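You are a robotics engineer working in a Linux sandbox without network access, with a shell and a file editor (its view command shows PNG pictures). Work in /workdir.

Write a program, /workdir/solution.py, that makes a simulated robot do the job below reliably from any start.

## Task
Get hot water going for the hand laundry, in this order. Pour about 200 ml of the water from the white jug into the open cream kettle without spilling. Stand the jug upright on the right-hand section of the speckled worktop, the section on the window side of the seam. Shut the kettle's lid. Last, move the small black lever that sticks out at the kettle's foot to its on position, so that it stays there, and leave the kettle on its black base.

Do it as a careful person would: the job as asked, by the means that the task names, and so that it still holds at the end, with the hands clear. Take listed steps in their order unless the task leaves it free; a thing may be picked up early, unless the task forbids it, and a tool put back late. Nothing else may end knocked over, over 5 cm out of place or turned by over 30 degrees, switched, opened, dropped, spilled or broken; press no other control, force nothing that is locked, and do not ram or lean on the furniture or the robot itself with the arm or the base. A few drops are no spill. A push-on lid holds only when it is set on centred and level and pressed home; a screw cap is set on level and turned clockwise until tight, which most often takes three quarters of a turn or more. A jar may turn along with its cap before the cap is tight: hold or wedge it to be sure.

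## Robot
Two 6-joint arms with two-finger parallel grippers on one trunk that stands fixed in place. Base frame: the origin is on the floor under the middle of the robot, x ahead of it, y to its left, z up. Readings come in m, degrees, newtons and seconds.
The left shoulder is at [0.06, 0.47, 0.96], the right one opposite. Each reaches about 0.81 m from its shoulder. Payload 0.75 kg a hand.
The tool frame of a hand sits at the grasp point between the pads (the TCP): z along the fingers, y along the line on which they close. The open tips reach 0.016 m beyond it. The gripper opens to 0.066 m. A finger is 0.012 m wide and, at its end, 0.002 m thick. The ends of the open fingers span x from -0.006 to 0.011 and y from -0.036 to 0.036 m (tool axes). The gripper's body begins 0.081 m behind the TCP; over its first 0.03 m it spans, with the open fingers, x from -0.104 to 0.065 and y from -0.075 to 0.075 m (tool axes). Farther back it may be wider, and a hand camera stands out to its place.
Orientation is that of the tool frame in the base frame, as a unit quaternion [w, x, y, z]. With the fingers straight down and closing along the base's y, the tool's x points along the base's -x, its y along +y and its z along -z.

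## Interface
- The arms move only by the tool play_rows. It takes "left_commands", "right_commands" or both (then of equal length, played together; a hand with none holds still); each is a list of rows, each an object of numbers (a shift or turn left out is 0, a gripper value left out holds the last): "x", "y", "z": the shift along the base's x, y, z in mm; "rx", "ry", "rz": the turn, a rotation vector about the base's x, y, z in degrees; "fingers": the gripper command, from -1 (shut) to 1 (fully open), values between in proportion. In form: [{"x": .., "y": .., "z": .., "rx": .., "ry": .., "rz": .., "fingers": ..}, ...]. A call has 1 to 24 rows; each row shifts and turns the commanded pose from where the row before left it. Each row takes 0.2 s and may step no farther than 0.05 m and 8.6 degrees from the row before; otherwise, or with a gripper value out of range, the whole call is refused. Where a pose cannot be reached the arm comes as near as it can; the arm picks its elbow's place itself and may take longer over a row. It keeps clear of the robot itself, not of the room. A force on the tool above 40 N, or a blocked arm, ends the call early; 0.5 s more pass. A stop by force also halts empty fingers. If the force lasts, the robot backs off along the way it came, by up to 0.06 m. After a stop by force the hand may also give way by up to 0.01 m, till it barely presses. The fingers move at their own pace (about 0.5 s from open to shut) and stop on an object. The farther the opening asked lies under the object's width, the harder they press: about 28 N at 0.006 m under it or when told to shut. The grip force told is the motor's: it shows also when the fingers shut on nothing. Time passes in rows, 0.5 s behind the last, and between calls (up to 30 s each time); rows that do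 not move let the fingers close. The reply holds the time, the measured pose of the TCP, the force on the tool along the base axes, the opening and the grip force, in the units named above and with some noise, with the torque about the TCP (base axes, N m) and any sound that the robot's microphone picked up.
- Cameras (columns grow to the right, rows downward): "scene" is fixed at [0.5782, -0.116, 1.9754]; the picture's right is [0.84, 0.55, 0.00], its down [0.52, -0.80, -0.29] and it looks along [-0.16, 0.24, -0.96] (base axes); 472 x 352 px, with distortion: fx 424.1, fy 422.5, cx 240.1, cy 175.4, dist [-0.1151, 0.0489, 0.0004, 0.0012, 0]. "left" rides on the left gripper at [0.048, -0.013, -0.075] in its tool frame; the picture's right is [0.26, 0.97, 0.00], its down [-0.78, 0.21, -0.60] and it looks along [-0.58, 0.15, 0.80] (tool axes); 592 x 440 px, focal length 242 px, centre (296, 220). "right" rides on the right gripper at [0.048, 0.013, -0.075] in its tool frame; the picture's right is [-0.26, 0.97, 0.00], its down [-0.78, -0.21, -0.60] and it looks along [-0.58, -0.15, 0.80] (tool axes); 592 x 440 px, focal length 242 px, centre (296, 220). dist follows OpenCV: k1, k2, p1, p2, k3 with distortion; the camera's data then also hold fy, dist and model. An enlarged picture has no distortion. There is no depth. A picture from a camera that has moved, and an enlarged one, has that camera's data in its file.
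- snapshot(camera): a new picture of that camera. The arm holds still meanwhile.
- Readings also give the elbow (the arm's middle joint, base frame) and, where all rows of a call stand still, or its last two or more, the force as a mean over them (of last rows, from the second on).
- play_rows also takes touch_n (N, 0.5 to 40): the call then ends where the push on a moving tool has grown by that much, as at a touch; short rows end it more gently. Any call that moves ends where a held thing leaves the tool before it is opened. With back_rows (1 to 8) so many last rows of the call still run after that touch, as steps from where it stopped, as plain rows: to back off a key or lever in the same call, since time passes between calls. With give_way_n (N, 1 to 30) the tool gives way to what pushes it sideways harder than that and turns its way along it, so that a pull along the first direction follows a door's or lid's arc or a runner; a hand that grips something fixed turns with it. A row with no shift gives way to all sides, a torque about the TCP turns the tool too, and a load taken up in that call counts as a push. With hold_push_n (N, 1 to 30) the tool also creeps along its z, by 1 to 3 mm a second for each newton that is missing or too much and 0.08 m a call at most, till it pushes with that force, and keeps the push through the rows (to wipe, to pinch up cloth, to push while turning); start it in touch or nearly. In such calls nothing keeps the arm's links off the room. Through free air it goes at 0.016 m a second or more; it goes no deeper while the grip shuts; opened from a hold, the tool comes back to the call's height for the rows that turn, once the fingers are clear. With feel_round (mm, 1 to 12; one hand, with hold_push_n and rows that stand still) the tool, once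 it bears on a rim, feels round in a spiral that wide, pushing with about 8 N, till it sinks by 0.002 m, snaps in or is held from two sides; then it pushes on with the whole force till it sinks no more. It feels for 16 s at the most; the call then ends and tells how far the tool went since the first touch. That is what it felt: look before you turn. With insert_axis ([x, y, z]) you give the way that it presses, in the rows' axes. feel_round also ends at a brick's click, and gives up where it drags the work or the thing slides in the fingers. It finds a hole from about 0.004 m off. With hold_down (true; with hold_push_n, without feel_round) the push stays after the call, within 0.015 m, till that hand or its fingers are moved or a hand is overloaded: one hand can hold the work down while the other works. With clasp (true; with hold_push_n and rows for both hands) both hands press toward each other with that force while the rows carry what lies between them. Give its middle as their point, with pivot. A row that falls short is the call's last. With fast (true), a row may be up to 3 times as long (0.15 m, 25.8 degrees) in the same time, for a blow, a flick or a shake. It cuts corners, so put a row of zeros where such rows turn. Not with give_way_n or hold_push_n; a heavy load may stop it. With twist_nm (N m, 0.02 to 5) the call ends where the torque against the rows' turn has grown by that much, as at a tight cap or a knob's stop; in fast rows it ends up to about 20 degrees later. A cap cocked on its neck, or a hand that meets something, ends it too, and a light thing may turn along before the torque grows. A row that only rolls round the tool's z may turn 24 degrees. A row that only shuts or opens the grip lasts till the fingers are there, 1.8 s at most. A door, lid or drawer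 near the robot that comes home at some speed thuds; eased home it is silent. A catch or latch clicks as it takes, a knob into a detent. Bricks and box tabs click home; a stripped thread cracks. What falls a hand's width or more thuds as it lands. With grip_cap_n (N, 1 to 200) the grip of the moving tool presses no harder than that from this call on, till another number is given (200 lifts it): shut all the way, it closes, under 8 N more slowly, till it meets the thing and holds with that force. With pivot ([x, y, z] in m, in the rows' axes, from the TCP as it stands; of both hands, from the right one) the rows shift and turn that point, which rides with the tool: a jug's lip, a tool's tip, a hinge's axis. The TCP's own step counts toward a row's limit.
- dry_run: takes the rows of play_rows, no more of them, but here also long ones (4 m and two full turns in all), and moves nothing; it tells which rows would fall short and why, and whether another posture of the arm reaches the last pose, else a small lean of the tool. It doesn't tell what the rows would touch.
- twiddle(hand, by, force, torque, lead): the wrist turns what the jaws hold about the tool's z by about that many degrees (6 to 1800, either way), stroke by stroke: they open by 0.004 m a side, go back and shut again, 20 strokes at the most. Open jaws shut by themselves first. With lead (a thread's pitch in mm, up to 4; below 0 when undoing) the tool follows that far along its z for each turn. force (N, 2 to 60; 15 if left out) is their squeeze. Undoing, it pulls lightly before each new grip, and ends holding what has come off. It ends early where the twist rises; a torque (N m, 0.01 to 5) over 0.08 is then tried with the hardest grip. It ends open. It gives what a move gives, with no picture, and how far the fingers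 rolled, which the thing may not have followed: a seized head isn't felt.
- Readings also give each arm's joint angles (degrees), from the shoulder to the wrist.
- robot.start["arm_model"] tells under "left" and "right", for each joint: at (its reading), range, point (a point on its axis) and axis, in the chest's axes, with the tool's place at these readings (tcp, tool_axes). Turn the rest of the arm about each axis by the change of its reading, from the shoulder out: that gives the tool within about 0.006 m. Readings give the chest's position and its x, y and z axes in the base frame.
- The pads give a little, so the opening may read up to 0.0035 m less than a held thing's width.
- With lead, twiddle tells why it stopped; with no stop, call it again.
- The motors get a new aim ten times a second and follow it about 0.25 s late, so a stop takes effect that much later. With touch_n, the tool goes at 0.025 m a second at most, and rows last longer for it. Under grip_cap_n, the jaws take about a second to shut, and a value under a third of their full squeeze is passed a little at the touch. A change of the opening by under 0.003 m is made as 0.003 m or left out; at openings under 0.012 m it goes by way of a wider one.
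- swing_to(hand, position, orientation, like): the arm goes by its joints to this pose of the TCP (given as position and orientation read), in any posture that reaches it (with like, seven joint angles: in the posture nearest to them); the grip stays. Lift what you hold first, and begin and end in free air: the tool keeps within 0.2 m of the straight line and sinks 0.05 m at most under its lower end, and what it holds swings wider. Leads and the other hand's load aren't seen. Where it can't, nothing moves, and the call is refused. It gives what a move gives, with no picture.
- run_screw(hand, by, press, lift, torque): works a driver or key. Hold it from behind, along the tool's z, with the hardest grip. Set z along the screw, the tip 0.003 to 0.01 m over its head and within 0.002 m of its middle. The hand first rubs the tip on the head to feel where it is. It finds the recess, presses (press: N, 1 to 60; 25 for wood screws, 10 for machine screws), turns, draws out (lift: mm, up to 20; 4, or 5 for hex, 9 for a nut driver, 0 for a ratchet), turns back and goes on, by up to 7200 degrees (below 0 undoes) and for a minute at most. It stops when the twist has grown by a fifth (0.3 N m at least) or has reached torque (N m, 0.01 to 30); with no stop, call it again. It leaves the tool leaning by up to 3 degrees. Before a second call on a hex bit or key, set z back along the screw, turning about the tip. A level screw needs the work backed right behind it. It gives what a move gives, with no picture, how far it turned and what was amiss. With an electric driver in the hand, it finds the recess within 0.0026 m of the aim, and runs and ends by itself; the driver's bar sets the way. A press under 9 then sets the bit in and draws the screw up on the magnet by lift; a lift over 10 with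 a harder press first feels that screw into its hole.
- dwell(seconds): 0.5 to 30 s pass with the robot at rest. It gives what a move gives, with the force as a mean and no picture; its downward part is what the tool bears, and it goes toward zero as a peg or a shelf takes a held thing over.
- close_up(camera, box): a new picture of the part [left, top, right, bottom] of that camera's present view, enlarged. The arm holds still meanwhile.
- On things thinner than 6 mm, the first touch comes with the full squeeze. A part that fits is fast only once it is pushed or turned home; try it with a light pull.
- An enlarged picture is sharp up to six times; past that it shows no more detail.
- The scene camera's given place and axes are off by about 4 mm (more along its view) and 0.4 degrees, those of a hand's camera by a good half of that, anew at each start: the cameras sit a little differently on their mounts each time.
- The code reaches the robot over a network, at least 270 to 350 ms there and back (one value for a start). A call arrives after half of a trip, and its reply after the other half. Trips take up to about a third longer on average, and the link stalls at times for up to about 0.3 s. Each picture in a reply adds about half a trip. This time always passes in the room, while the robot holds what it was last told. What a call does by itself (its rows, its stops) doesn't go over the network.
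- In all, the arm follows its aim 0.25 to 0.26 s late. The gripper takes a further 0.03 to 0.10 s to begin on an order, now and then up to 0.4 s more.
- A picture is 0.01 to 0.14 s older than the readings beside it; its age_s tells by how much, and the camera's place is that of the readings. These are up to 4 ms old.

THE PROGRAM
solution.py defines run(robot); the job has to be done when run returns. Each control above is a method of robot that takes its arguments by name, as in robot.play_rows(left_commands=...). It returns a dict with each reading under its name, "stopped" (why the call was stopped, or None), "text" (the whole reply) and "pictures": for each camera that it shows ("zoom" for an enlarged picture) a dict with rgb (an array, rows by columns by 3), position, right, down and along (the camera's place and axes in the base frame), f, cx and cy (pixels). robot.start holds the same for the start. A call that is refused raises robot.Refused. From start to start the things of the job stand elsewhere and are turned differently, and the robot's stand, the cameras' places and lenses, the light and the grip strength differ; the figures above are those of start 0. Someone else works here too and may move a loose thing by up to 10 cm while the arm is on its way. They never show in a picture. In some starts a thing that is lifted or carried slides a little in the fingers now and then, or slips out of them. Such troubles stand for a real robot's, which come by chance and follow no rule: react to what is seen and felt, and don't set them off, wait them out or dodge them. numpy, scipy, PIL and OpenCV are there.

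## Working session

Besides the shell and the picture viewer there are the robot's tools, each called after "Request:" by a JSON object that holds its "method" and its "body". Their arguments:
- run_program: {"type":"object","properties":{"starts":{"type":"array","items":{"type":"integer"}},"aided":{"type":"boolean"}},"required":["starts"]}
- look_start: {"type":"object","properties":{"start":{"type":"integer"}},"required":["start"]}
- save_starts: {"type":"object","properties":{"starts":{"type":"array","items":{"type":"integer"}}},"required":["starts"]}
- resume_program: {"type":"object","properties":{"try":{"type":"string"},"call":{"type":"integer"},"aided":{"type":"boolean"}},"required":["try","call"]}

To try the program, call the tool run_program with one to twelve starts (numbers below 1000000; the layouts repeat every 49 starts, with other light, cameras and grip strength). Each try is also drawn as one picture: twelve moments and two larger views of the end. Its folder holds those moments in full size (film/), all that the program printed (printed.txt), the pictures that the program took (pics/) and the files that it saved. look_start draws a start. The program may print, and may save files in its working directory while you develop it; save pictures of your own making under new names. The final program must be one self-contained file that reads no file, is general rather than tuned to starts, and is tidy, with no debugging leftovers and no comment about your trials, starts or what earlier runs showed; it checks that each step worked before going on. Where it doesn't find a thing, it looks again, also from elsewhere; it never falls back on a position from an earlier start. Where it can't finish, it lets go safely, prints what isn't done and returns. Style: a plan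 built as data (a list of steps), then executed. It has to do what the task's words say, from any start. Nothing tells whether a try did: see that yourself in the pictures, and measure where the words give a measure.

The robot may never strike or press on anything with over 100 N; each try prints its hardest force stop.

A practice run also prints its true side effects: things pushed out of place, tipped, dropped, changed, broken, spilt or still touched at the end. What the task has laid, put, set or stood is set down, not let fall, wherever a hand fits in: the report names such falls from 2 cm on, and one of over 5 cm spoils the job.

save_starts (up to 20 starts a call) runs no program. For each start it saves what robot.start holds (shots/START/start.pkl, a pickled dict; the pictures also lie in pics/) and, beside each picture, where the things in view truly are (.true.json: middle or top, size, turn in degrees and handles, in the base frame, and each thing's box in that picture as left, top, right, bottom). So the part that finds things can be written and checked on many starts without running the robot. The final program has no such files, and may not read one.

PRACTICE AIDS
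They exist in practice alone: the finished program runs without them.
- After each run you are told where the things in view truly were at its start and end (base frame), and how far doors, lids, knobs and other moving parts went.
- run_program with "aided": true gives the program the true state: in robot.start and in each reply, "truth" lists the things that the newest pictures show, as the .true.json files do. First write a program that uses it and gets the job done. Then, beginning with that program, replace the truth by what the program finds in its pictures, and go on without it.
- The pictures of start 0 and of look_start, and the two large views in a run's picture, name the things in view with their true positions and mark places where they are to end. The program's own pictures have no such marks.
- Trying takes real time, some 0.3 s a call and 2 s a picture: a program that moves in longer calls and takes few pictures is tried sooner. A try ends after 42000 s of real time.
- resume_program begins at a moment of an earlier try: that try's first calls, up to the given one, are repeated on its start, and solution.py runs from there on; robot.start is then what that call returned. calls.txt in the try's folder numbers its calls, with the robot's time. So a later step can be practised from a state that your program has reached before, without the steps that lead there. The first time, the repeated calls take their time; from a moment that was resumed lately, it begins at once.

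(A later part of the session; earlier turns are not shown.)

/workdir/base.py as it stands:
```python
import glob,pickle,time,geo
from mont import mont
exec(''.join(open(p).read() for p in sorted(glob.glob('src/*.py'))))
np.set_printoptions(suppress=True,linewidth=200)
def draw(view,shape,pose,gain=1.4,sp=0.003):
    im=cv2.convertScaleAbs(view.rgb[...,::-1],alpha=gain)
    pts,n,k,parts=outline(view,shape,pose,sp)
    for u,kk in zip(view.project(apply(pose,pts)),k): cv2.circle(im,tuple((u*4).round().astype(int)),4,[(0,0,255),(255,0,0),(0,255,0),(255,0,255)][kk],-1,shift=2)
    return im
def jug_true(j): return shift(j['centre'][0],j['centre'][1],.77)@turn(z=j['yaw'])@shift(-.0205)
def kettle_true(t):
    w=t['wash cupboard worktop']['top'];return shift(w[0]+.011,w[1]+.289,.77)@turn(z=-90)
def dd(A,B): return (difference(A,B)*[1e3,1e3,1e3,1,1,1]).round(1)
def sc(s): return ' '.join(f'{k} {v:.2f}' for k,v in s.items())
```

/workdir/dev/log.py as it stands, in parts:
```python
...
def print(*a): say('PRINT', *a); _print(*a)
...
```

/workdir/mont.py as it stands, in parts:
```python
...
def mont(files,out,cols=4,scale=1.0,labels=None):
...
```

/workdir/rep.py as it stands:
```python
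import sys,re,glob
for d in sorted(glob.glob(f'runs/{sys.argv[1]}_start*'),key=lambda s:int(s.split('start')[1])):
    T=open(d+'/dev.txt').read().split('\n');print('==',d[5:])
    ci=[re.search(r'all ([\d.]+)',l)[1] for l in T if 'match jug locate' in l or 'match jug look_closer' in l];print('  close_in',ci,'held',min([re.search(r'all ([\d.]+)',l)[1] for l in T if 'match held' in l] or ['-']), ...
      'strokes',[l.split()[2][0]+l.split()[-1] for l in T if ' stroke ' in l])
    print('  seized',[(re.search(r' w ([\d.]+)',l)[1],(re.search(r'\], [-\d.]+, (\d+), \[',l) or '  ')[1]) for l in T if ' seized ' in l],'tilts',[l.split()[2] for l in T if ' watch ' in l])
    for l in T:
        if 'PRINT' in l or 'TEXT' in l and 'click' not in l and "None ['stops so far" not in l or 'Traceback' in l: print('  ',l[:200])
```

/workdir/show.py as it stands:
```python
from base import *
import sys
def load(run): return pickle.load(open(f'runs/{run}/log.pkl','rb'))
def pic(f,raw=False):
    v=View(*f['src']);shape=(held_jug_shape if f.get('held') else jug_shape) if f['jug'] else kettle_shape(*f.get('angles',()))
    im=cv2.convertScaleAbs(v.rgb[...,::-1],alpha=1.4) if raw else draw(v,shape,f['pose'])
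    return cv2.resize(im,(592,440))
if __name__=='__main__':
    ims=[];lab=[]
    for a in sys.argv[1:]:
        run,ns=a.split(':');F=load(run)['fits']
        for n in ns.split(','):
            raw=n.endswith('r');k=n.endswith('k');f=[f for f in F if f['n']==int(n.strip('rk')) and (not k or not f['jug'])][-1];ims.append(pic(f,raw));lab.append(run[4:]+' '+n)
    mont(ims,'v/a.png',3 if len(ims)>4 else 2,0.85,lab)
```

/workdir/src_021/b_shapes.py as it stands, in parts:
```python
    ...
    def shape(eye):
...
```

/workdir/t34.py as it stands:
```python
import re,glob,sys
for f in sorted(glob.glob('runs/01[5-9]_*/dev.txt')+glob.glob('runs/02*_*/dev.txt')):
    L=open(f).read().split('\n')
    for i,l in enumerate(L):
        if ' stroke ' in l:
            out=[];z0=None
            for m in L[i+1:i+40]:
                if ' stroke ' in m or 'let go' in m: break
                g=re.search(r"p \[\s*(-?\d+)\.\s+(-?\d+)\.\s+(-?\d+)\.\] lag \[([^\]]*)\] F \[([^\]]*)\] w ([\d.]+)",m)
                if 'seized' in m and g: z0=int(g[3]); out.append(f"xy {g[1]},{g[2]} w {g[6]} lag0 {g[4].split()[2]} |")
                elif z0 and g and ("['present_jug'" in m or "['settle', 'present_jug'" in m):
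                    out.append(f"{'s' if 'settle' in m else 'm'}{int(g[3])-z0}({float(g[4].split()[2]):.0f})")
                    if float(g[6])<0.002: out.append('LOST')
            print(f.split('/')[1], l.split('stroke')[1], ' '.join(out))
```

```bash
cd /workdir && python rep.py 022 | grep -v "^ *[0-9]* PRINT fault" | cut -c1-220; python gauge.py $(ls runs | grep ^022_); python t34.py | grep ^022; cut -c1-230 runs/022_start2/dev.txt | sed -n 6,130p
```

```text
== 022_start0
  close_in ['0.97', '0.90', '0.96'] held 0.77 levels ['252', '252', '252', '252', '53', '51'] strokes []
  seized [('0.0098', '1')] tilts ['25.7', '41.6', '54.7', '54.2', '76.9', '77.0', '25.0']
   24 PRINT Could not take the jug by its handle: the jug has been moved
   128 PRINT Done: 200 ml poured, jug stood down, lid shut, kettle on.
== 022_start2
  close_in ['1.00', '0.90', '0.96'] held 0.77 levels ['290', '308', '92', '115'] strokes ['l33']
  seized [('0.0055', '0'), ('0.0089', '0')] tilts ['33.3', '40.9', '55.3', '55.2', '72.0', '73.0', '73.1', '25.3']
   140 PRINT Done: 196 ml poured, jug stood down, lid shut, kettle on.
== 022_start5
  close_in ['0.97', '0.91', '0.96'] held 0.75 levels ['292', '288', '94', '90'] strokes ['l10']
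  seized [('0.0046', '2'), ('0.0082', '1')] tilts ['26.4', '41.1', '54.8', '54.5', '73.2', '73.2', '24.2']
   132 PRINT Done: 198 ml poured, jug stood down, lid shut, kettle on.
== 022_start8
  close_in ['0.88', '0.88', '0.91'] held 0.73 levels ['252', '248', '46', '48'] strokes ['r144']
  seized [('0.0053', '1'), ('0.0084', '0')] tilts ['26.2', '41.6', '55.4', '54.8', '76.4', '77.0', '77.0', '25.5']
   140 PRINT Done: 204 ml poured, jug stood down, lid shut, kettle on.
== 022_start17
  close_in ['1.00', '0.90', '0.95'] held 0.74 levels ['290', '290', '90', '88'] strokes ['r-115']
  seized [('0.0059', '0'), ('0.008', '0')] tilts ['27.0', '40.4', '55.5', '55.5', '72.2', '73.5', '73.5', '25.6']
   140 PRINT Done: 201 ml poured, jug stood down, lid shut, kettle on.
== 022_start21
  close_in ['0.99', '0.92', '0.95'] held 0.73 levels ['264', '262', '59', '59'] strokes ['l-62']
  seized [('0.005', '1'), ('0.0096', '0')] tilts ['28.4', '40.5', '54.9', '54.3', '72.5', '76.1', '76.2', '26.7']
   149 PRINT Done: 204 ml poured, jug stood down, lid shut, kettle on.
== 022_start32
  close_in ['0.98', '0.90', '0.92', '0.91', '0.92'] held 0.71 levels ['270', '264', '68', '70'] strokes ['r-135', 'l-45']
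  seized [('0.0062', '1'), ('0.0057', '1'), ('0.0078', '0')] tilts ['26.1', '41.4', '55.7', '55.6', '75.0', '75.0', '24.6']
   190 PRINT Done: 198 ml poured, jug stood down, lid shut, kettle on.
== 022_start33
  close_in ['0.29', '1.00', '0.92', '0.95'] held 0.77 levels ['276', '276', '64', '64'] strokes ['l-48', 'l-48']
  seized [('0.0057', '0'), ('0.0078', '2')] tilts ['25.8', '41.5', '55.4', '55.2', '73.4', '75.5', '75.5', '25.2']
   13 PRINT Could not bring the jug's handle round to the left hand: the jug has been moved
   157 PRINT Done: 212 ml poured, jug stood down, lid shut, kettle on.
== 022_start35
  close_in ['0.88', '0.95', '0.92', '0.93'] held 0.75 levels ['294', '292', '120', '117', '100', '98'] strokes []
  seized [('0.0074', '1'), ('0.0072', '0')] tilts ['26.4', '40.9', '54.8', '54.3', '25.5', '41.2', '55.2', '55.2', '73.0', '73.0', '25.7']
   47 PRINT Could not pour about 200 ml into the kettle: injected
   160 PRINT Done: 194 ml poured, jug stood down, lid shut, kettle on.
== 022_start36
  close_in ['0.99', '0.91', '0.94', '0.92', '0.95'] held 0.72 levels ['278', '280', '280', '276', '81', '81'] strokes ['r74']
  seized [('0.0048', '7'), ('0.008', '0'), ('0.0084', '0')] tilts ['26.7', '41.3', '26.9', '41.4', '55.7', '55.6', '73.9', '75.0', '74.9', '24.6']
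   69 PRINT Could not pour about 200 ml into the kettle: injected
   205 PRINT Done: 198 ml poured, jug stood down, lid shut, kettle on.
== 022_start37
  close_in ['0.89', '0.89', '0.95'] held 0.76 levels ['252', '250', '59', '72', '59', '68'] strokes ['r110']
  seized [('0.0062', '5'), ('0.0088', '0')] tilts ['28.1', '41.1', '54.6', '55.0', '75.9']
   79 PRINT Could not pour about 200 ml into the kettle: injected
   151 PRINT Done: 188 ml poured, jug stood down, lid shut, kettle on.
== 022_start39
  close_in ['0.92', '0.90', '0.95', '0.87', '0.95'] held 0.68 levels ['294', '296', '147', '147', '147', '147', '49', '46'] strokes ['r20']
  seized [('0.0101', '1'), ('0.0086', '0'), ('0.0086', '0')] tilts ['27.6', '41.1', '55.1', '54.3', '66.5', '67.9', '67.8', '26.2', '38.8', '37.4', '55.4', '55.4', '76.0', '77.6', '77.5', '25.7']
   117 PRINT Could not check the amount poured: only 148 ml are poured
   218 PRINT Done: 248 ml poured, jug stood down, lid shut, kettle on.
022_start0 [(34.3, 639), (34.3, 638)]
022_start17 [(39.8, 636), (34.7, 641)]
022_start2 [(33.7, 642), (34.2, 635)]
022_start21 [(33.8, 647), (33.8, 647)]
022_start32 [(34.2, 639), (34.2, 637)]
022_start33 [(33.8, 656), (33.8, 658)]
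022_start35 [(38.6, 641), (34.4, 644)]
022_start36 [(34.2, 636), (34.3, 633)]
022_start37 [(34.2, 630), (34.1, 631)]
022_start39 [(34.4, 686), (34.2, 684)]
022_start5 [(34.2, 638), (34.1, 637)]
022_start8 [(34.2, 634), (34.2, 634)]
022_start17  right side 134 pitch 55 angle -115 xy 463,-54 w 0.0059 lag0 -5.6 |
022_start2  left side -64 pitch 55 angle 33 xy 405,-7 w 0.0055 lag0 -3.3 |
022_start21  left side -64 pitch 55 angle -62 xy 371,125 w 0.005 lag0 2.2 |
022_start32  right side 64 pitch 55 angle -135 xy 441,54 w 0.0062 lag0 -20.2 |
022_start32  left side 64 pitch 55 angle -45 xy 389,-100 w 0.0057 lag0 -2.2 |
022_start33  left side -64 pitch 55 angle -48 
022_start33  left side -64 pitch 55 angle -48 xy 338,143 w 0.0057 lag0 4.3 |
022_start36  right side -120 pitch 55 angle 74 xy 382,-162 w 0.0048 lag0 6.9 |
022_start37  right side -100 pitch 55 angle 110 xy 542,-121 w 0.0062 lag0 9.5 |
022_start39  right side 87 pitch 45 angle 20 xy 524,15 w 0.0101 lag0 -6.9 |
022_start5  left side 54 pitch 55 angle 10 xy 309,32 w 0.0046 lag0 1.8 |
022_start8  right side -90 pitch 55 angle 144 xy 382,-64 w 0.0053 lag0 -21.7 |
6 found jug [ 0.358 -0.01   0.77 ] 68 true [ 5.8  3.  -0.5  0.   0.  -0.7]
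6 PRINT fault 
7 stroke left side -64 pitch 55 angle 33
8       . ['travel', 'locate'] 22 l p [409.  51. 966.] lag [-6.5  4.8 -3.3  0.5  1.8 -0.5] F [-13.  12.  -2.] w 0.0499
9   match jug locate [-9.7  7.4  0.3  1.1 -0.5 -3.9] all 1.00 body 1.00 handle 1.00 rim 1.00
10       . ['settle', 'close_in'] 2 l p [411.  45. 972.] lag [-2.9  4.3 -3.2 -0.1  1.6  0.2] F [-14.  13.  -4.] w 0.0499
11       . ['settle', 'close_in'] 1 l p [408.  45. 971.] lag [-1.8  4.  -3.9 -0.1  1.2 -0.1] F [-14.  12.  -3.] w 0.0499
12       . ['close_in', 'present_jug'] 7 l p [404.   5. 906.] lag [-3.8  6.6 -4.6  0.3  1.5 -0.7] F [-12.  13.   2.] w 0.0499
13       . ['settle', 'close_in'] 2 l p [405.  -6. 898.] lag [-4.6  5.8 -3.3  0.4  1.4 -0.7] F [-12.  14.   1.] w 0.0499
14       . ['grip', 'close_in'] 1 l p [405.  -7. 898.] lag [-3.8  4.2 -3.3  0.3  1.1 -0.5] F [-12.  12.   1.] w 0.0055
15 seized l p [405.  -7. 898.] lag [-3.8  4.2 -3.3  0.3  1.1 -0.5] F [-12.  12.   1.] w 0.0055 ([0.356, 0.007, 0.843], 66.0, 0, [0.77, 0.916])
16       . ['draw', 'present_jug'] 3 l p [400.  -2. 899.] lag [ -5.9   4.9 -23.1   1.7   2.   -1.1] F [ -9.   7. -10.] w 0.0053
17       . ['draw', 'present_jug'] 3 l p [427. -17. 912.] lag [ -5.3   5.4 -10.7   0.8   1.   -1.2] F [-18.  17.  -5.] w 0.0053
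18       . ['draw', 'present_jug'] 3 l p [452. -26. 910.] lag [ -6.5   4.7 -11.8   1.1   1.6  -1.3] F [-18.  18.  -4.] w 0.0053
19       . ['draw', 'present_jug'] 3 l p [479. -33. 910.] lag [ -4.9   4.4 -12.6   1.    1.3  -1.4] F [-22.  21.  -6.] w 0.0053
20       . ['draw', 'present_jug'] 3 l p [479. -26. 896.] lag [ -2.5   4.3 -27.2   1.3   2.3  -1.3] F [ 22. -21.  -2.] w 0.0055
21       . ['draw', 'present_jug'] 3 l p [474. -17. 896.] lag [ -4.1   5.5 -37.    2.1   2.9  -1.1] F [ 22. -22.  -5.] w 0.0053
22       . ['set_down', 'present_jug'] 2 l p [479. -21. 912.] lag [ -3.6   6.9 -40.7   2.6   2.7  -1. ] F [ 22. -22.  -4.] w 0.0053
23       . ['set_down', 'present_jug'] 2 l p [479. -22. 912.] lag [ -3.2   6.3 -36.    2.5   2.5  -1.1] F [ 16. -17.  -4.] w 0.0053
24       . ['set_down', 'present_jug'] 2 l p [479. -21. 909.] lag [ -3.    6.9 -34.2   2.3   2.3  -0.9] F [ 18. -19.  -4.] w 0.0053
25       . ['set_down', 'present_jug'] 2 l p [480. -22. 908.] lag [ -2.4   6.3 -29.7   2.1   2.1  -0.8] F [ 15. -16.  -2.] w 0.0053
26       . ['let_go', 'set_down'] 4 l p [480. -24. 898.] lag [ -2.2   4.5 -10.3   0.4   0.9  -0.7] F [ 10. -10.   5.] w 0.0053
27       . ['grip', 'let_go'] 1 l p [480. -24. 898.] lag [ -2.4   4.2 -10.4   0.3   1.   -0.4] F [ 5. -6.  2.] w 0.0504
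28       . ['let_go', 'set_down'] 4 l p [473. -16. 903.] lag [ -3.5   2.6 -28.1   1.2   2.   -0.6] F [ 13. -15.  -4.] w 0.0504
29       . ['let_go', 'set_down'] 4 l p [468.  -3. 939.] lag [ -3.4   2.5 -30.9   1.5   2.7  -0.5] F [ 1. -1. -9.] w 0.0504
30       . ['let_go', 'set_down'] 3 l p [457.  12. 979.] lag [ -0.5  -2.2 -22.2   0.8   1.9  -0.7] F [ 15. -17.   0.] w 0.0504
31 let go ([0.431, -0.045, 0.843], 98.0, 0, [0.77, 0.915])
32       . ['travel', 'park'] 24 l p [ 301.  471. 1159.] lag [ 1.2  1.4 -1.1 -0.7  0.8 -0.1] F [ 5. -2. -0.] w 0.0504
34   match jug search [ 0.5  0.7 -0.9  0.1 -0.1 -1.7] all 0.93 body 1.00 handle 0.92 rim 0.93
34 found jug [ 0.439 -0.063  0.77 ] 97 true [ 4.9  2.5 -0.5  0.   0.  -0.7]
35       . ['travel', 'read_level'] 21 l p [ 375.   -1. 1036.] lag [-1.7  4.2 -1.4  0.3  1.1 -0.3] F [-13.  21.  -7.] w 0.066
36   match jug read_level [-8.6 12.  -1.6  2.7  0.6 -2.9] all 0.89 body 0.83 handle 0.82 rim 1.00
36   level 41.5 290
37       . ['travel', 'park'] 21 l p [ 306.  471. 1161.] lag [ 5.6  0.6  1.4 -0.8  0.5 -0.3] F [12. -1.  8.] w 0.066
38       . ['travel', 'read_level'] 16 r p [ 368. -116. 1033.] lag [-2.  -3.4 -3.8 -0.6  0.3 -0.2] F [-10. -13.  -5.] w 0.066
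39   match jug read_level [14.3 -1.4  8.4 -1.7 -3.8 -0.1] all 0.80 body 0.68 handle 0.96 rim 0.86
39   level 43.8 308
40       . ['travel', 'park'] 16 r p [ 304. -470. 1158.] lag [ 4.   0.4 -1.6 -0.   0.2  0.3] F [12.  0. 10.] w 0.066
43   match jug search [ 0.2  0.4 -0.2  0.1 -0.1  0.2] all 0.95 body 1.00 handle 0.86 rim 0.97
43 found jug [ 0.439 -0.063  0.77 ] 97 true [ 4.9  2.5 -0.5  0.   0.  -0.7]
44       . ['travel', 'locate'] 24 l p [403. 126. 995.] lag [ 63.3 122.7  96.6  -6.6   6.7  29.7] F [ 0. -3.  5.] w 0.0499
45       . ['travel', 'locate'] 10 l p [337.   9. 898.] lag [-2.4  6.  -0.6  1.2  1.1 -0.4] F [-3. 14.  7.] w 0.0499
46   match jug locate [10.3 12.5  8.4  3.  -2.3  2.4] all 0.90 body 0.96 handle 0.84
47       . ['look_closer', 'take_jug'] 5 l p [393.  19. 909.] lag [-3.8  6.3 -0.3  0.8  1.5 -0.3] F [-5. 14.  6.] w 0.0499
48   match jug look_closer [ 0.2 -0.5 -3.4 -0.   0.2  0.2] all 0.96 body 0.98 handle 0.93
49       . ['settle', 'close_in'] 1 l p [395.  17. 904.] lag [-3.1  5.2 -2.1  0.9  1.6 -0.5] F [-5. 14.  7.] w 0.0499
50       . ['close_in', 'take_jug'] 3 l p [421.  15. 907.] lag [-4.2  4.8 -1.8  1.   1.5 -0.6] F [-6. 14.  7.] w 0.0499
51       . ['settle', 'close_in'] 2 l p [434.  14. 908.] lag [-4.6  5.2 -0.9  1.   1.4 -0.4] F [-6. 14.  6.] w 0.0499
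52       . ['grip', 'close_in'] 1 l p [435.  13. 909.] lag [-3.4  4.1  0.2 -0.2  1.5 -0.5] F [-5. 13.  8.] w 0.0089
53 seized l p [435.  13. 909.] lag [-3.4  4.1  0.2 -0.2  1.5 -0.5] F [-5. 13.  8.] w 0.0089 ([0.431, -0.042, 0.843], 95.0, 0, [0.77, 0.916])
54       . ['take_jug'] 8 l p [434.  15. 951.] lag [ -1.3   1.9 -28.8   3.8   2.5  -0.4] F [  6. -14. -12.] w 0.0106
55       . ['carry', 'pour'] 24 l p [ 388.  394. 1070.] lag [-38.9 -33.8   3.6   0.7   2.3  -6.2] F [-9.  5. -3.] w 0.0103
56       . ['carry', 'pour'] 3 l p [ 421.  432. 1063.] lag [-6.4  4.6 -3.2  0.8  2.4 -0.5] F [-12.   6.  -4.] w 0.0103
57       . ['travel', 'post_watcher'] 17 r p [ 318.   39. 1050.] lag [ 1.  -0.7  0.2  0.3 -0.1 -0.2] F [1. 2. 7.] w 0.066
58   match kettle post_watcher [ 2.  15.4 19.1  0.9 -4.1  1.4] all 0.77 base 0.85 body 0.80 gauge 0.99 handle 0.64 lever 0.53 lid 0.69 mouth 0.68
59       . ['post_watcher', 'pour'] 2 r p [ 305.   46. 1040.] lag [ 1.2  1.1 -6.6 -0.3  0.4  0. ] F [5. 8. 7.] w 0.066
60   match kettle take_bearings [-3.1 17.7 22.5  1.1 -3.8  1.5] all 0.74 base 0.77 body 0.89 gauge 1.00 handle 0.56 lever 0.82 lid 0.96 mouth 0.27
61   match kettle take_bearings [ 0.  -0.3  0.7  0.1 -0.2 -0.1] all 0.88 base 0.90 body 0.86 handle 0.83 lever 0.95 lid 0.90 mouth 0.86
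62       . ['tip', 'pour'] 9 l p [ 455.  399. 1110.] lag [-3.5  5.3 -5.7 -0.1  2.3 -0.1] F [-9.  9. -6.] w 0.0103
63   match held [ 8.  14.7  1.9 10.   1.9 -2.4] all 0.79 body 0.74 handle 0.72 mouth 0.86
63 watch 33.3 est [0.466 0.378 1.028] 130 33.3 true ([0.459, 0.377, 1.027], 122.0, 33, [0.921, 1.133]) l p [ 455.  399. 1110.] lag [-3.5  5.3 -5.7 -0.1  2.3 -0.1] F [-9.  9. -6.] w 0.0103
64       . ['tip', 'pour'] 6 l p [ 470.  370. 1131.] lag [-3.8  3.3 -5.3 -0.1  2.4 -0.3] F [-9. 11. -8.] w 0.0103
65   match held [ 4.3  0.8  3.7  0.1 -1.5 -1. ] all 0.80 body 0.75 handle 0.55 mouth 0.94
65 watch 40.9 est [0.472 0.356 1.051] 130 40.9 true ([0.465, 0.355, 1.049], 122.0, 41, [0.939, 1.16]) l p [ 470.  370. 1131.] lag [-3.8  3.3 -5.3 -0.1  2.4 -0.3] F [-9. 11. -8.] w 0.0103
66       . ['tip', 'pour'] 8 l p [ 500.  336. 1127.] lag [-2.7  3.4 -5.7 -0.4  2.1 -0. ] F [-10.  12.  -8.] w 0.0101
67   match held [ 2.1  1.1  1.9  0.3 -0.5 -0.7] all 0.77 body 0.69 handle 0.52 mouth 0.96
67 watch 55.3 est [0.489 0.337 1.048] 130 55.3 true ([0.482, 0.337, 1.047], 121.0, 55, [0.936, 1.159]) l p [ 500.  336. 1127.] lag [-2.7  3.4 -5.7 -0.4  2.1 -0. ] F [-10.  12.  -8.] w 0.0101
68   match kettle take_bearings [-3.  17.7 22.3  1.1 -3.8  1.5] all 0.77 base 0.72 body 0.95 gauge 1.00 handle 0.57 lever 0.83 lid 0.96 mouth 0.42
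69   match kettle take_bearings [ 0.2  0.  -0.3  0.  -0.2 -0.1] all 0.84 base 0.81 body 0.88 handle 0.83 lever 0.95 lid 0.91 mouth 0.64
70   match held [-0.1 -0.2  0.2 -0.  -0.  -0. ] all 0.77 body 0.70 handle 0.48 mouth 0.96
70 watch 55.2 est [0.489 0.337 1.048] 130 55.2 true ([0.483, 0.337, 1.047], 121.0, 55, [0.936, 1.159]) l p [ 500.  336. 1127.] lag [-2.7  3.4 -5.7 -0.4  2.1 -0. ] F [-10.  12.  -8.] w 0.0101
71       . ['tip', 'pour'] 24 l p [ 510.  320. 1128.] lag [-19.5  21.  -12.8  -8.1  -4.2   0.2] F [-10.  10.  -9.] w 0.0101
72       . ['tip', 'pour'] 24 l p [ 523.  304. 1134.] lag [-6.7  4.6 -6.3 -1.7  0.7  0.5] F [-11.  13.  -7.] w 0.0101
73       . ['tip', 'pour'] 4 l p [ 526.  302. 1136.] lag [-3.7  2.  -4.1 -0.8  1.6  0.7] F [-12.  14.  -7.] w 0.0101
74   match held [ 1.6  0.9  2.  -0.3 -0.4 -0.4] all 0.81 body 0.75 handle 0.62 mouth 0.99
74 watch 72.0 est [0.501 0.319 1.066] 131 72.0 true ([0.495, 0.319, 1.065], 117.0, 72, [0.962, 1.168]) l p [ 526.  302. 1136.] lag [-3.7  2.  -4.1 -0.8  1.6  0.7] F [-12.  14.  -7.] w 0.0101
75       . ['tip', 'pour'] 5 l p [ 526.  301. 1134.] lag [-4.3  1.3 -2.4 -0.8  1.5  0.5] F [-6.  5. -2.] w 0.0101
76   match held [ 0.2  0.2  0.  -0.1 -0.1 -0. ] all 0.79 body 0.73 handle 0.48 mouth 0.99
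76 watch 73.0 est [0.501 0.32  1.064] 130 73.0 true ([0.494, 0.32, 1.063], 115.0, 73, [0.961, 1.166]) l p [ 526.  301. 1134.] lag [-4.3  1.3 -2.4 -0.8  1.5  0.5] F [-6.  5. -2.] w 0.0101
78   match held [-0.  -0.   0.1  0.1  0.1 -0. ] all 0.77 body 0.73 handle 0.61 mouth 0.90
78 watch 73.1 est [0.501 0.319 1.064] 130 73.1 true ([0.494, 0.32, 1.063], 115.0, 73, [0.961, 1.166]) l p [ 526.  301. 1134.] lag [-4.3  1.3 -2.4 -0.8  1.5  0.5] F [-6.  5. -2.] w 0.0101
79       . ['tip', 'pour'] 12 l p [ 481.  356. 1113.] lag [ -1.1  -2.9 -12.3   0.8   3.1  -0.1] F [ 11. -12.  -1.] w 0.0101
80       . ['tip', 'pour'] 8 l p [ 442.  404. 1108.] lag [-0.3 -2.1 -8.   0.6  2.7 -0. ] F [ 10. -10.  -2.] w 0.0101
81   match held [-4.  -7.  -4.6 -0.9  2.   0.8] all 0.82 body 0.77 handle 0.56 mouth 1.00
81 watch 25.3 est [0.453 0.372 1.032] 130 25.3 true ([0.446, 0.371, 1.03], 123.0, 25, [0.926, 1.134]) l p [ 442.  404. 1108.] lag [-0.3 -2.1 -8.   0.6  2.7 -0. ] F [ 10. -10.  -2.] w 0.0101
82       . ['tip', 'pour'] 8 l p [ 414.  438. 1068.] lag [-3.7  0.5  3.4 -0.1  1.6 -0.9] F [ 1. -0.  5.] w 0.0101
83       . ['travel', 'park'] 18 r p [ 304. -468. 1153.] lag [ 4.1  1.9 -7.   0.1  1.   0.3] F [ 1. -0. -9.] w 0.066
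84       . ['carry', 'bring_back'] 24 l p [404.  63. 968.] lag [-25.   32.5   8.9   1.7   1.4   2.7] F [-7. 14.  2.] w 0.0101
85       . ['carry', 'bring_back'] 2 l p [422.  36. 954.] lag [-6.3  4.9 -5.1  1.7  1.4 -0.4] F [-7. 15.  2.] w 0.0101
86       . ['set_down', 'bring_back'] 3 l p [428.  29. 918.] lag [-6.6  3.5 -5.9  1.9  1.8 -0.5] F [-6. 14.  4.] w 0.0101
87       . ['set_down', 'bring_back'] 2 l p [429.  29. 913.] lag [-6.   3.8 -6.3  1.9  1.6 -0.6] F [-5. 12.  5.] w 0.0101
88       . ['set_down', 'bring_back'] 2 l p [429.  29. 910.] lag [-5.6  3.6 -4.8  1.6  1.6 -0.5] F [-6. 14.  6.] w 0.0101
89       . ['set_down', 'bring_back'] 2 l p [429.  29. 909.] lag [-5.7  3.1 -0.6  1.   1.1 -0.6] F [-5.  8.  7.] w 0.0101
90       . ['set_down', 'bring_back'] 2 l p [429.  28. 907.] lag [-5.8  2.9  3.   0.6  0.8 -0.7] F [-4. 10.  9.] w 0.0101
91       . ['set_down', 'bring_back'] 2 l p [429.  28. 907.] lag [-5.8  2.8  7.5  0.3  0.3 -0.7] F [-6. 14. 12.] w 0.0101
92       . ['let_go', 'set_down'] 1 l p [429.  28. 907.] lag [-5.6  2.6  0.1  0.3  0.3 -0.7] F [-2.  5.  5.] w 0.0101
93       . ['grip', 'let_go'] 1 l p [429.  29. 905.] lag [-5.7  3.1 -2.   0.6  1.  -0.5] F [-0. -0.  2.] w 0.0499
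94       . ['let_go', 'set_down'] 3 l p [414.  30. 895.] lag [ -3.    3.5 -19.8   2.3   1.9  -0.6] F [  6. -14. -10.] w 0.0499
95       . ['let_go', 'set_down'] 3 l p [390.  31. 907.] lag [ -2.7   3.5 -20.1   2.7   1.8  -0.8] F [  6. -15. -11.] w 0.0499
96       . ['let_go', 'set_down'] 3 l p [350.  34. 908.] lag [ -2.7   3.4 -17.6   2.8   1.5  -0.9] F [  4. -15. -11.] w 0.0499
97 let go ([0.423, -0.034, 0.843], 95.0, 0, [0.77, 0.915])
98       . ['travel', 'park'] 24 l p [ 372.  439. 1135.] lag [ 71.8 -30.7 -25.4  25.3   3.5   1.6] F [ 0. -0. -7.] w 0.0499
99       . ['travel', 'park'] 8 l p [ 299.  472. 1161.] lag [-1.3  1.5  0.9 -0.3  1.3  0.1] F [11. -2. 11.] w 0.0499
101   match jug search [ 0.5  0.9 -1.6  0.2 -0.2  0.3] all 0.98 body 1.00 handle 0.92 rim 0.99
101 found jug [ 0.429 -0.052  0.77 ] 95 true [ 4.7  2.  -0.5  0.   0.  -0.5]
102       . ['travel', 'read_level'] 21 l p [ 363.   12. 1034.] lag [-4.7  6.6 -2.9  0.4  1.1  0.1] F [-12.  18.  -6.] w 0.066
103   match jug read_level [-8.9 11.2 -1.9  2.7  0.6 -2.9] all 0.92 body 0.91 handle 0.85 rim 0.99
103   level 16.0 92
104       . ['travel', 'park'] 21 l p [ 302.  471. 1160.] lag [ 2.1  1.2  0.4 -0.6  0.3  0. ] F [11. -0.  8.] w 0.066
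105       . ['travel', 'read_level'] 15 r p [ 360. -109. 1033.] lag [-2.  -5.1 -3.9 -0.5  0.5 -0.3] F [-11. -14.  -6.] w 0.066
106   match jug read_level [13.7 -2.3  9.3 -1.8 -4.  -0.3] all 0.75 body 0.62 handle 0.78 rim 0.85
106   level 19.0 115
107       . ['travel', 'park'] 15 r p [ 308. -470. 1158.] lag [ 7.7  0.5 -2.4  0.1  0.1  0.2] F [13.  0. 10.] w 0.066
109       . ['travel', 'sight_kettle'] 15 l p [ 382.  183. 1079.] lag [-5.3  3.5 -1.4  0.5  0.5 -0.1] F [-7. 11. -5.] w 0.066
110   match kettle sight_lid [-7.8 18.3 -4.4  3.7  1.3 -0.9] all 0.77 base 0.95 body 0.87 gauge 1.00 handle 0.69 lever 0.90 lid 0.33 mouth 0.66
110   match kettle sight_lid [-7.7 18.6 -5.   3.8  1.5 -0.9] all 0.78 base 0.91 body 0.86 gauge 1.00 handle 0.67 lever 0.90 lid 0.46 mouth 0.85
111       . ['shut_lid'] 10 l p [ 530.  134. 1069.] lag [-6.3  1.1 -4.2  0.2  0.1 -0.5] F [-17.  17. -10.] w 0.0
112       . ['settle', 'shut_lid'] 1 l p [ 537.  137. 1074.] lag [-5.4  0.4 -3.   0.2  0.1 -0.6] F [-18.  19. -10.] w 0.0
113       . ['shut_lid'] 24 l p [ 534.  244. 1009.] lag [ -3.   -2.3 -13.3   0.6   1.3  -0.4] F [ 14. -13.   5.] w 0.0
114       . ['settle', 'shut_lid'] 1 l p [ 536.  250. 1009.] lag [ -4.2  -3.4 -13.4   0.6   1.1  -0.7] F [ 15. -13.   4.] w 0.0
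115       . ['press', 'shut_lid'] 2 l p [ 536.  251. 1009.] lag [-5.  -3.4 -8.4  0.4  0.7 -0.8] F [ 11. -11.   7.] w 0.0
116       . ['press', 'shut_lid'] 2 l p [ 536.  251. 1009.] lag [-5.2 -3.5 -3.7  0.3  0.1 -0.8] F [  8. -11.   9.] w 0.0
117       . ['press', 'shut_lid'] 2 l p [ 536.  251. 1008.] lag [-5.6 -3.9  0.8 -0.1 -0.3 -0.7] F [  6. -10.  11.] w 0.0
118       . ['press', 'shut_lid'] 2 l p [ 536.  251. 1008.] lag [-5.9 -4.   5.5 -0.3 -0.8 -1.1] F [ 3. -8. 14.] w 0.0
119       . ['press', 'shut_lid'] 2 l p [ 536.  252. 1008.] lag [-6.1 -4.  10.3 -0.5 -1.2 -1.1] F [-1. -7. 16.] w 0.0
```

View /workdir/runs/022_start2/film.png

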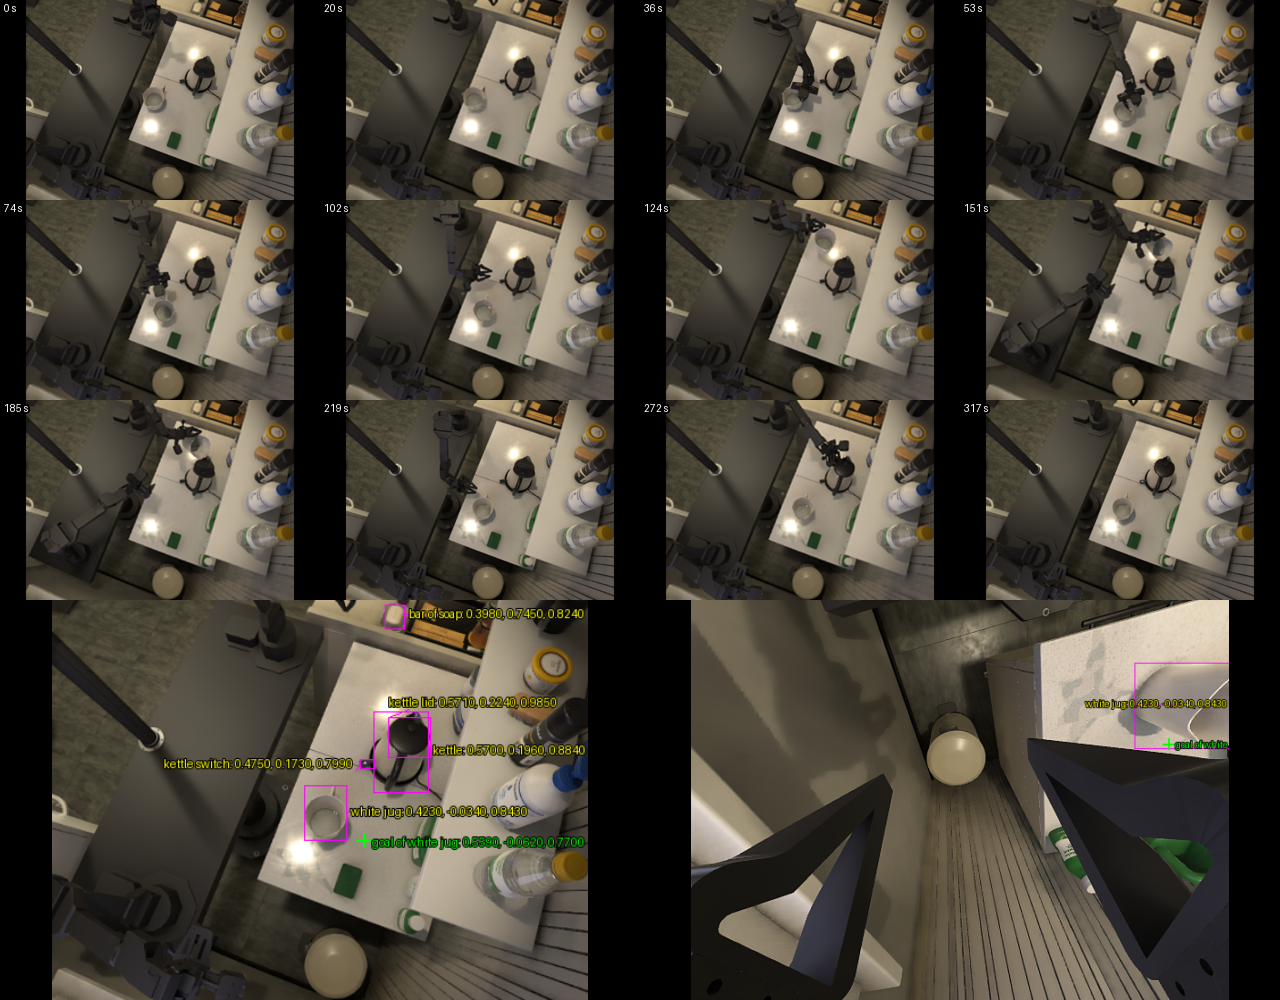

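```bash
cd /workdir && cat mont.py rp.py; ls runs/022_start2/pics | grep png | tr '\n' ' '; cat runs/022_start2/calls.txt | sed -n 40,66p | cut -c1-150
```

```text
import sys,cv2,numpy as np
def mont(files,out,cols=4,scale=1.0,labels=None):
    ims=[]
    for i,f in enumerate(files):
        im=cv2.imread(f) if isinstance(f,str) else f.copy()
        if scale!=1: im=cv2.resize(im,None,fx=scale,fy=scale,interpolation=cv2.INTER_AREA if scale<1 else cv2.INTER_CUBIC)
        if labels: cv2.putText(im,str(labels[i]),(4,18),0,0.55,(0,255,255),2)
        ims.append(im)
    h=max(i.shape[0] for i in ims);w=max(i.shape[1] for i in ims)
    rows=(len(ims)+cols-1)//cols
    M=np.zeros((rows*h,cols*w,3),np.uint8)
    for i,im in enumerate(ims):
        r,c=divmod(i,cols);M[r*h:r*h+im.shape[0],c*w:c*w+im.shape[1]]=im
    cv2.imwrite(out,M)
if __name__=='__main__':
    out=sys.argv[1];cols=int(sys.argv[2]);sc=float(sys.argv[3]);fs=sys.argv[4:]
    mont(fs,out,cols,sc,[f.replace('shots/','').replace('/pics/','/')[-24:-4] for f in fs])
from base import *
import json
def pics(run):
    out=[]
    for p in sorted(glob.glob(f'runs/{run}/pics/*.json')):
        if p.endswith('true.json'): continue
        d=json.load(open(p)); d['name']=p.split('/')[-1][:-5]; d['path']=p[:-5]+'.png'; out.append(d)
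    return out
def full(d):
    d=dict(d); d['rgb']=cv2.imread(d['path'])[...,::-1].copy(); return d
000_left.png 000_right.png 000_scene.png 003_scene.png 004_zoom.png 006_zoom.png 007_zoom.png 009_scene.png 012_zoom.png 019_scene.png 038_scene.png 041_zoom.png 042_zoom.png 045_zoom.png 049_zoom.png 052_zoom.png 053_zoom.png 054_zoom.png 058_zoom.png 061_zoom.png 067_scene.png 073_zoom.png 076_zoom.png 077_zoom.png 079_zoom.png 082_zoom.png 084_zoom.png 085_zoom.png 087_zoom.png 088_zoom.png 093_zoom.png 096_zoom.png 098_zoom.png 102_zoom.png 120_scene.png 123_zoom.png 124_zoom.png 127_zoom.png 131_zoom.png 133_zoom.png 136_zoom.png 150_zoom.png 153_left.png 168_zoom.png 40 90.7 s play_rows
41 91.0 s close_up
42 91.5 s close_up
43 95.6 s close_up
44 102.0 s play_rows
45 104.8 s play_rows
46 105.2 s close_up
47 108.1 s play_rows
48 108.5 s close_up
49 110.6 s play_rows
50 112.1 s play_rows
51 113.4 s play_rows
52 114.8 s play_rows
53 115.2 s snapshot
54 118.3 s play_rows
55 124.1 s play_rows
56 125.6 s play_rows
57 129.9 s play_rows
58 130.2 s close_up
59 133.3 s play_rows
60 133.7 s close_up
61 135.9 s close_up
62 139.3 s play_rows
63 139.6 s close_up
64 143.7 s play_rows
65 144.1 s close_up
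66 148.7 s play_rows
```

```bash
cd /workdir/runs/022_start2/pics && python ../../../mont.py ../../../v/a.png 4 0.7 042_zoom.png 045_zoom.png 049_zoom.png 052_zoom.png 054_zoom.png 058_zoom.png 061_zoom.png 067_scene.png 073_zoom.png 077_zoom.png 079_zoom.png 123_zoom.png 124_zoom.png 127_zoom.png 131_zoom.png 133_zoom.png
```

```text
(no output)
```

View /workdir/v/a.png

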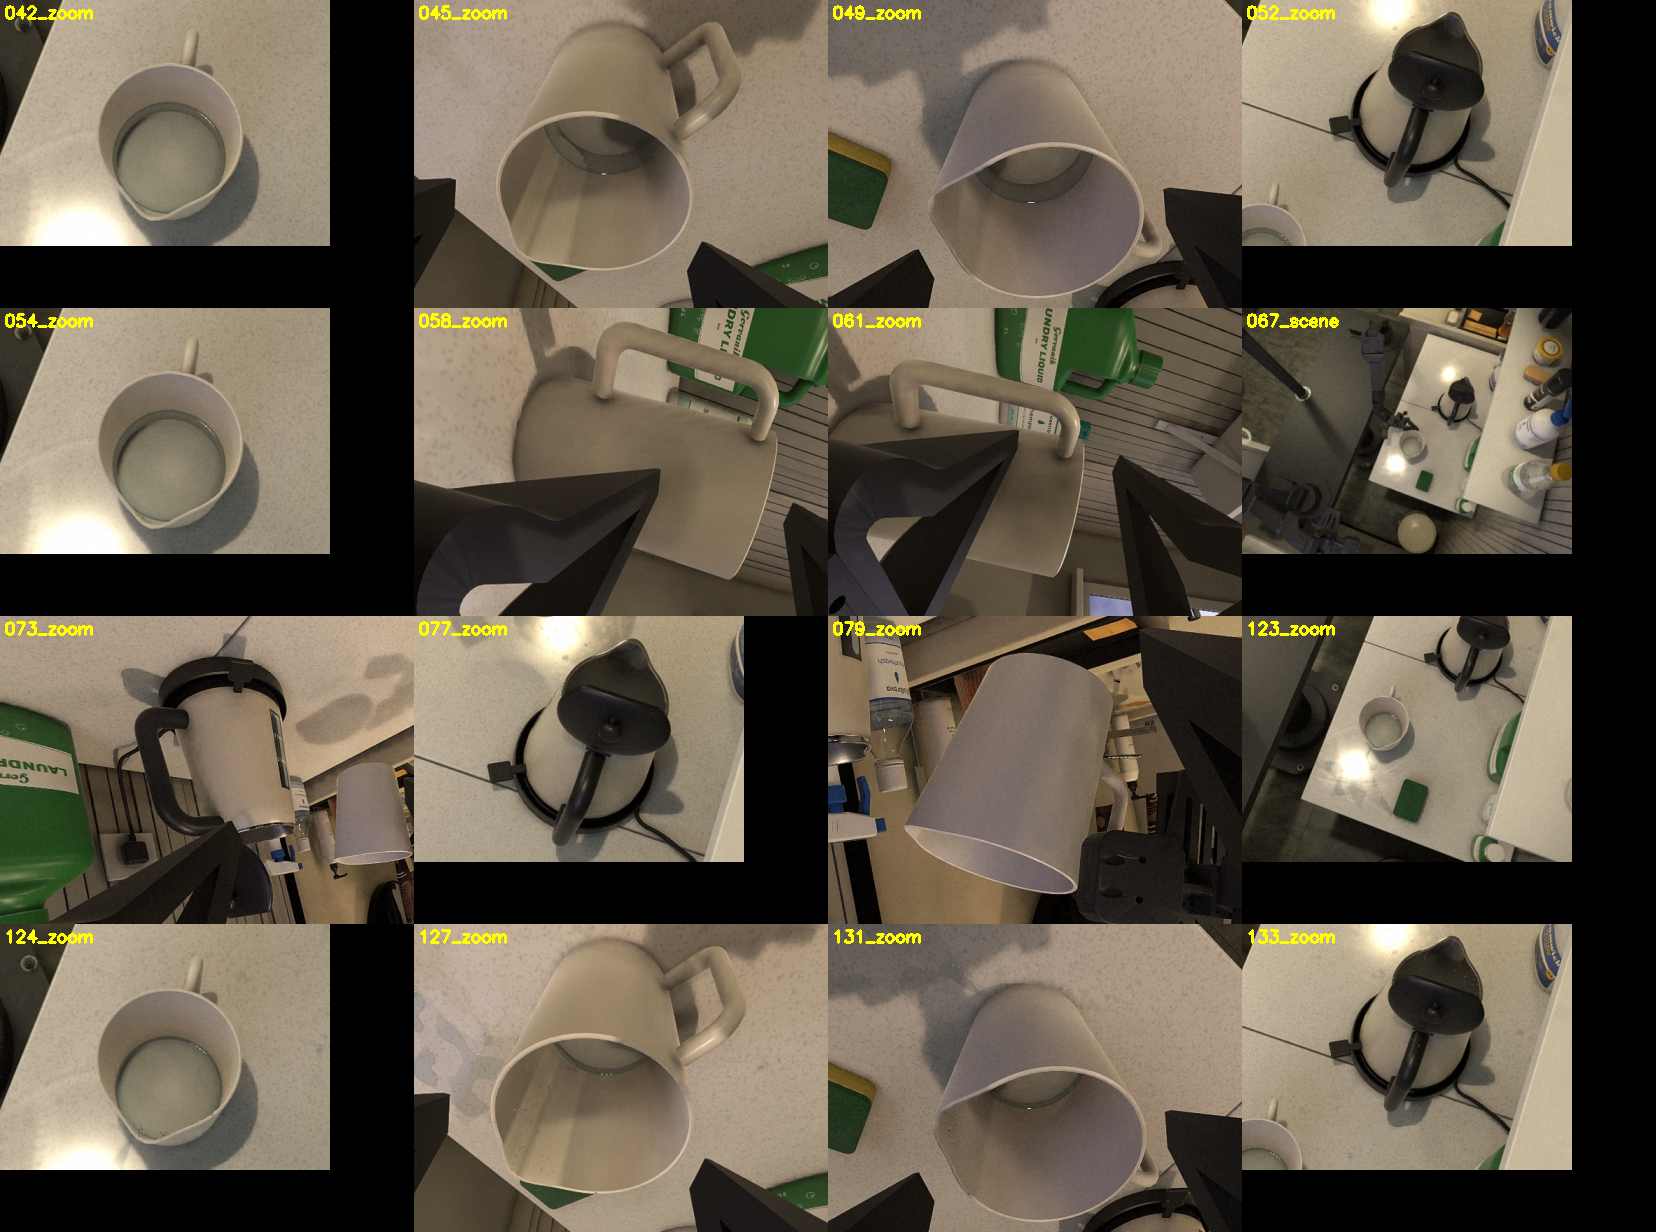

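```bash
cd /workdir && ls runs/022_start2/film | tr '\n' ' '; python - <<'E'
import cv2,glob
from mont import mont
fs=sorted(glob.glob('runs/022_start2/film/*scene*'))or sorted(glob.glob('runs/022_start2/film/*.png'))
fs=fs+['runs/022_start2/pics/067_scene.png','runs/022_start2/pics/120_scene.png']
ims=[];ls=[]
for f in fs:
    im=cv2.imread(f)
    if im.shape[1]!=472: continue
    ims.append(cv2.resize(im[150:270,170:290],None,fx=3,fy=3,interpolation=cv2.INTER_CUBIC)); ls.append(f.split('/')[-1][:-4])
mont(ims,'v/a.png',5,1,ls)
E
python - <<'E'
import pickle,os
os.chdir('/workdir')
from base import *
L=pickle.load(open('runs/022_start2/log.pkl','rb'))
for n,name,k,r in L['calls']:
    if 52<=n<=56 or 83<=n<=93: print(n,r['time'],r['left_position'],r['left_ft_force'],r['left_wrist_torque'],r['left_grip_width'],r['left_finger_force'],r['left_joint angles'],[l for l in r['text'].split('\n') if 'sound' in l or 'heard' in l])
E
```

```text
00_0s.png 01_20s.png 02_36s.png 03_53s.png 04_74s.png 05_102s.png 06_124s.png 07_151s.png 08_185s.png 09_219s.png 10_272s.png 11_317s.png 52 114.8 [0.4349, 0.0132, 0.909] [-5.4, 12.8, 7.6] [-0.37, 0.32, -0.11] 0.0089 30.3 [68.0, 47.6, 0.0, 88.4, -112.3, 72.4, 47.9] []
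54 118.3 [0.4335, 0.0154, 0.9507] [5.7, -13.6, -11.9] [0.19, 0.13, -0.12] 0.0106 30.2 [68.0, 40.7, 0.0, 90.6, -109.7, 69.1, 43.1] []
55 124.1 [0.3884, 0.3939, 1.0701] [-8.9, 5.3, -3.0] [0.23, -0.13, 0.36] 0.0103 30.0 [44.9, -16.9, 0.0, 148.2, -109.6, 70.7, 45.0] []
56 125.6 [0.4209, 0.4323, 1.0633] [-11.9, 5.9, -3.7] [0.33, -0.22, 0.22] 0.0103 29.7 [33.5, -12.1, 0.0, 145.5, -114.7, 67.6, 48.6] []
83 197.2 [0.4145, 0.4381, 1.0671] [0.5, -0.7, 7.0] [-0.09, 0.44, -0.26] 0.0101 29.7 [33.5, -15.1, 0.0, 145.8, -111.8, 65.7, 56.9] []
84 202.9 [0.4035, 0.0631, 0.9681] [-6.9, 13.8, 2.1] [0.08, -0.16, 0.39] 0.0101 29.6 [70.3, 31.9, 0.0, 101.3, -102.4, 73.0, 53.6] []
85 204.2 [0.4222, 0.0355, 0.9541] [-6.9, 14.8, 2.3] [0.04, -0.21, 0.4] 0.0101 30.0 [68.7, 36.8, 0.0, 95.1, -105.3, 69.3, 53.1] []
86 205.7 [0.4283, 0.0291, 0.9185] [-5.8, 13.7, 4.2] [0.17, 0.45, -0.2] 0.0101 30.0 [68.4, 43.1, 0.0, 92.3, -107.6, 71.0, 58.4] []
87 206.9 [0.4289, 0.0294, 0.9131] [-5.4, 12.0, 5.2] [0.12, 0.39, -0.17] 0.0101 30.1 [68.3, 43.9, 0.0, 92.2, -107.9, 71.2, 59.1] []
88 208.2 [0.4293, 0.0292, 0.9096] [-5.9, 14.3, 6.2] [0.12, 0.42, -0.21] 0.0101 30.5 [68.3, 44.5, 0.0, 91.9, -108.1, 71.4, 59.8] []
89 209.4 [0.4292, 0.0287, 0.9088] [-5.0, 8.5, 6.9] [0.02, 0.35, -0.22] 0.0101 30.8 [68.3, 44.8, 0.0, 91.8, -108.5, 71.8, 60.6] []
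90 210.7 [0.4291, 0.0285, 0.9074] [-3.8, 10.1, 9.0] [0.03, 0.35, -0.19] 0.0101 30.0 [68.3, 45.2, 0.0, 91.7, -108.9, 72.1, 61.4] []
91 211.9 [0.4291, 0.0284, 0.9069] [-5.8, 14.2, 12.3] [-0.01, 0.24, -0.22] 0.0101 30.8 [68.3, 45.5, 0.0, 91.6, -109.3, 72.6, 62.0] []
92 213.0 [0.4293, 0.0282, 0.907] [-2.4, 5.2, 5.0] [-0.17, -0.14, 0.05] 0.0101 30.3 [68.3, 45.5, 0.0, 91.6, -109.3, 72.6, 61.9] []
93 214.2 [0.4292, 0.0287, 0.9049] [-0.3, -0.5, 1.7] [-0.05, -0.37, 0.2] 0.0499 0.1 [68.3, 45.5, 0.0, 91.6, -108.8, 72.1, 61.6] []
```

View /workdir/v/a.png

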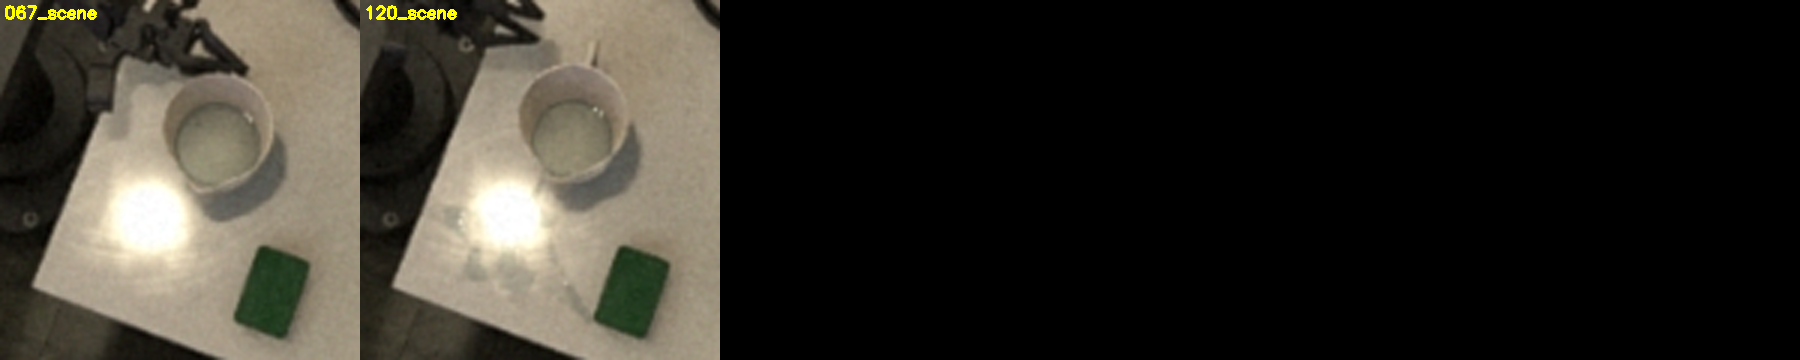

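```bash
cd /workdir && python - <<'E'
import cv2,glob
from mont import mont
fs=sorted(glob.glob('runs/022_start2/film/*.png'))[4:10]
print(cv2.imread(fs[0]).shape)
ims=[];ls=[]
for f in fs:
    im=cv2.imread(f); k=im.shape[1]/472
    ims.append(cv2.resize(im[int(100*k):int(270*k),int(150*k):int(320*k)],(510,510),interpolation=cv2.INTER_CUBIC)); ls.append(f.split('/')[-1][:-4])
mont(ims,'v/a.png',3,1,ls)
E
```

```text
(400, 640, 3)
```

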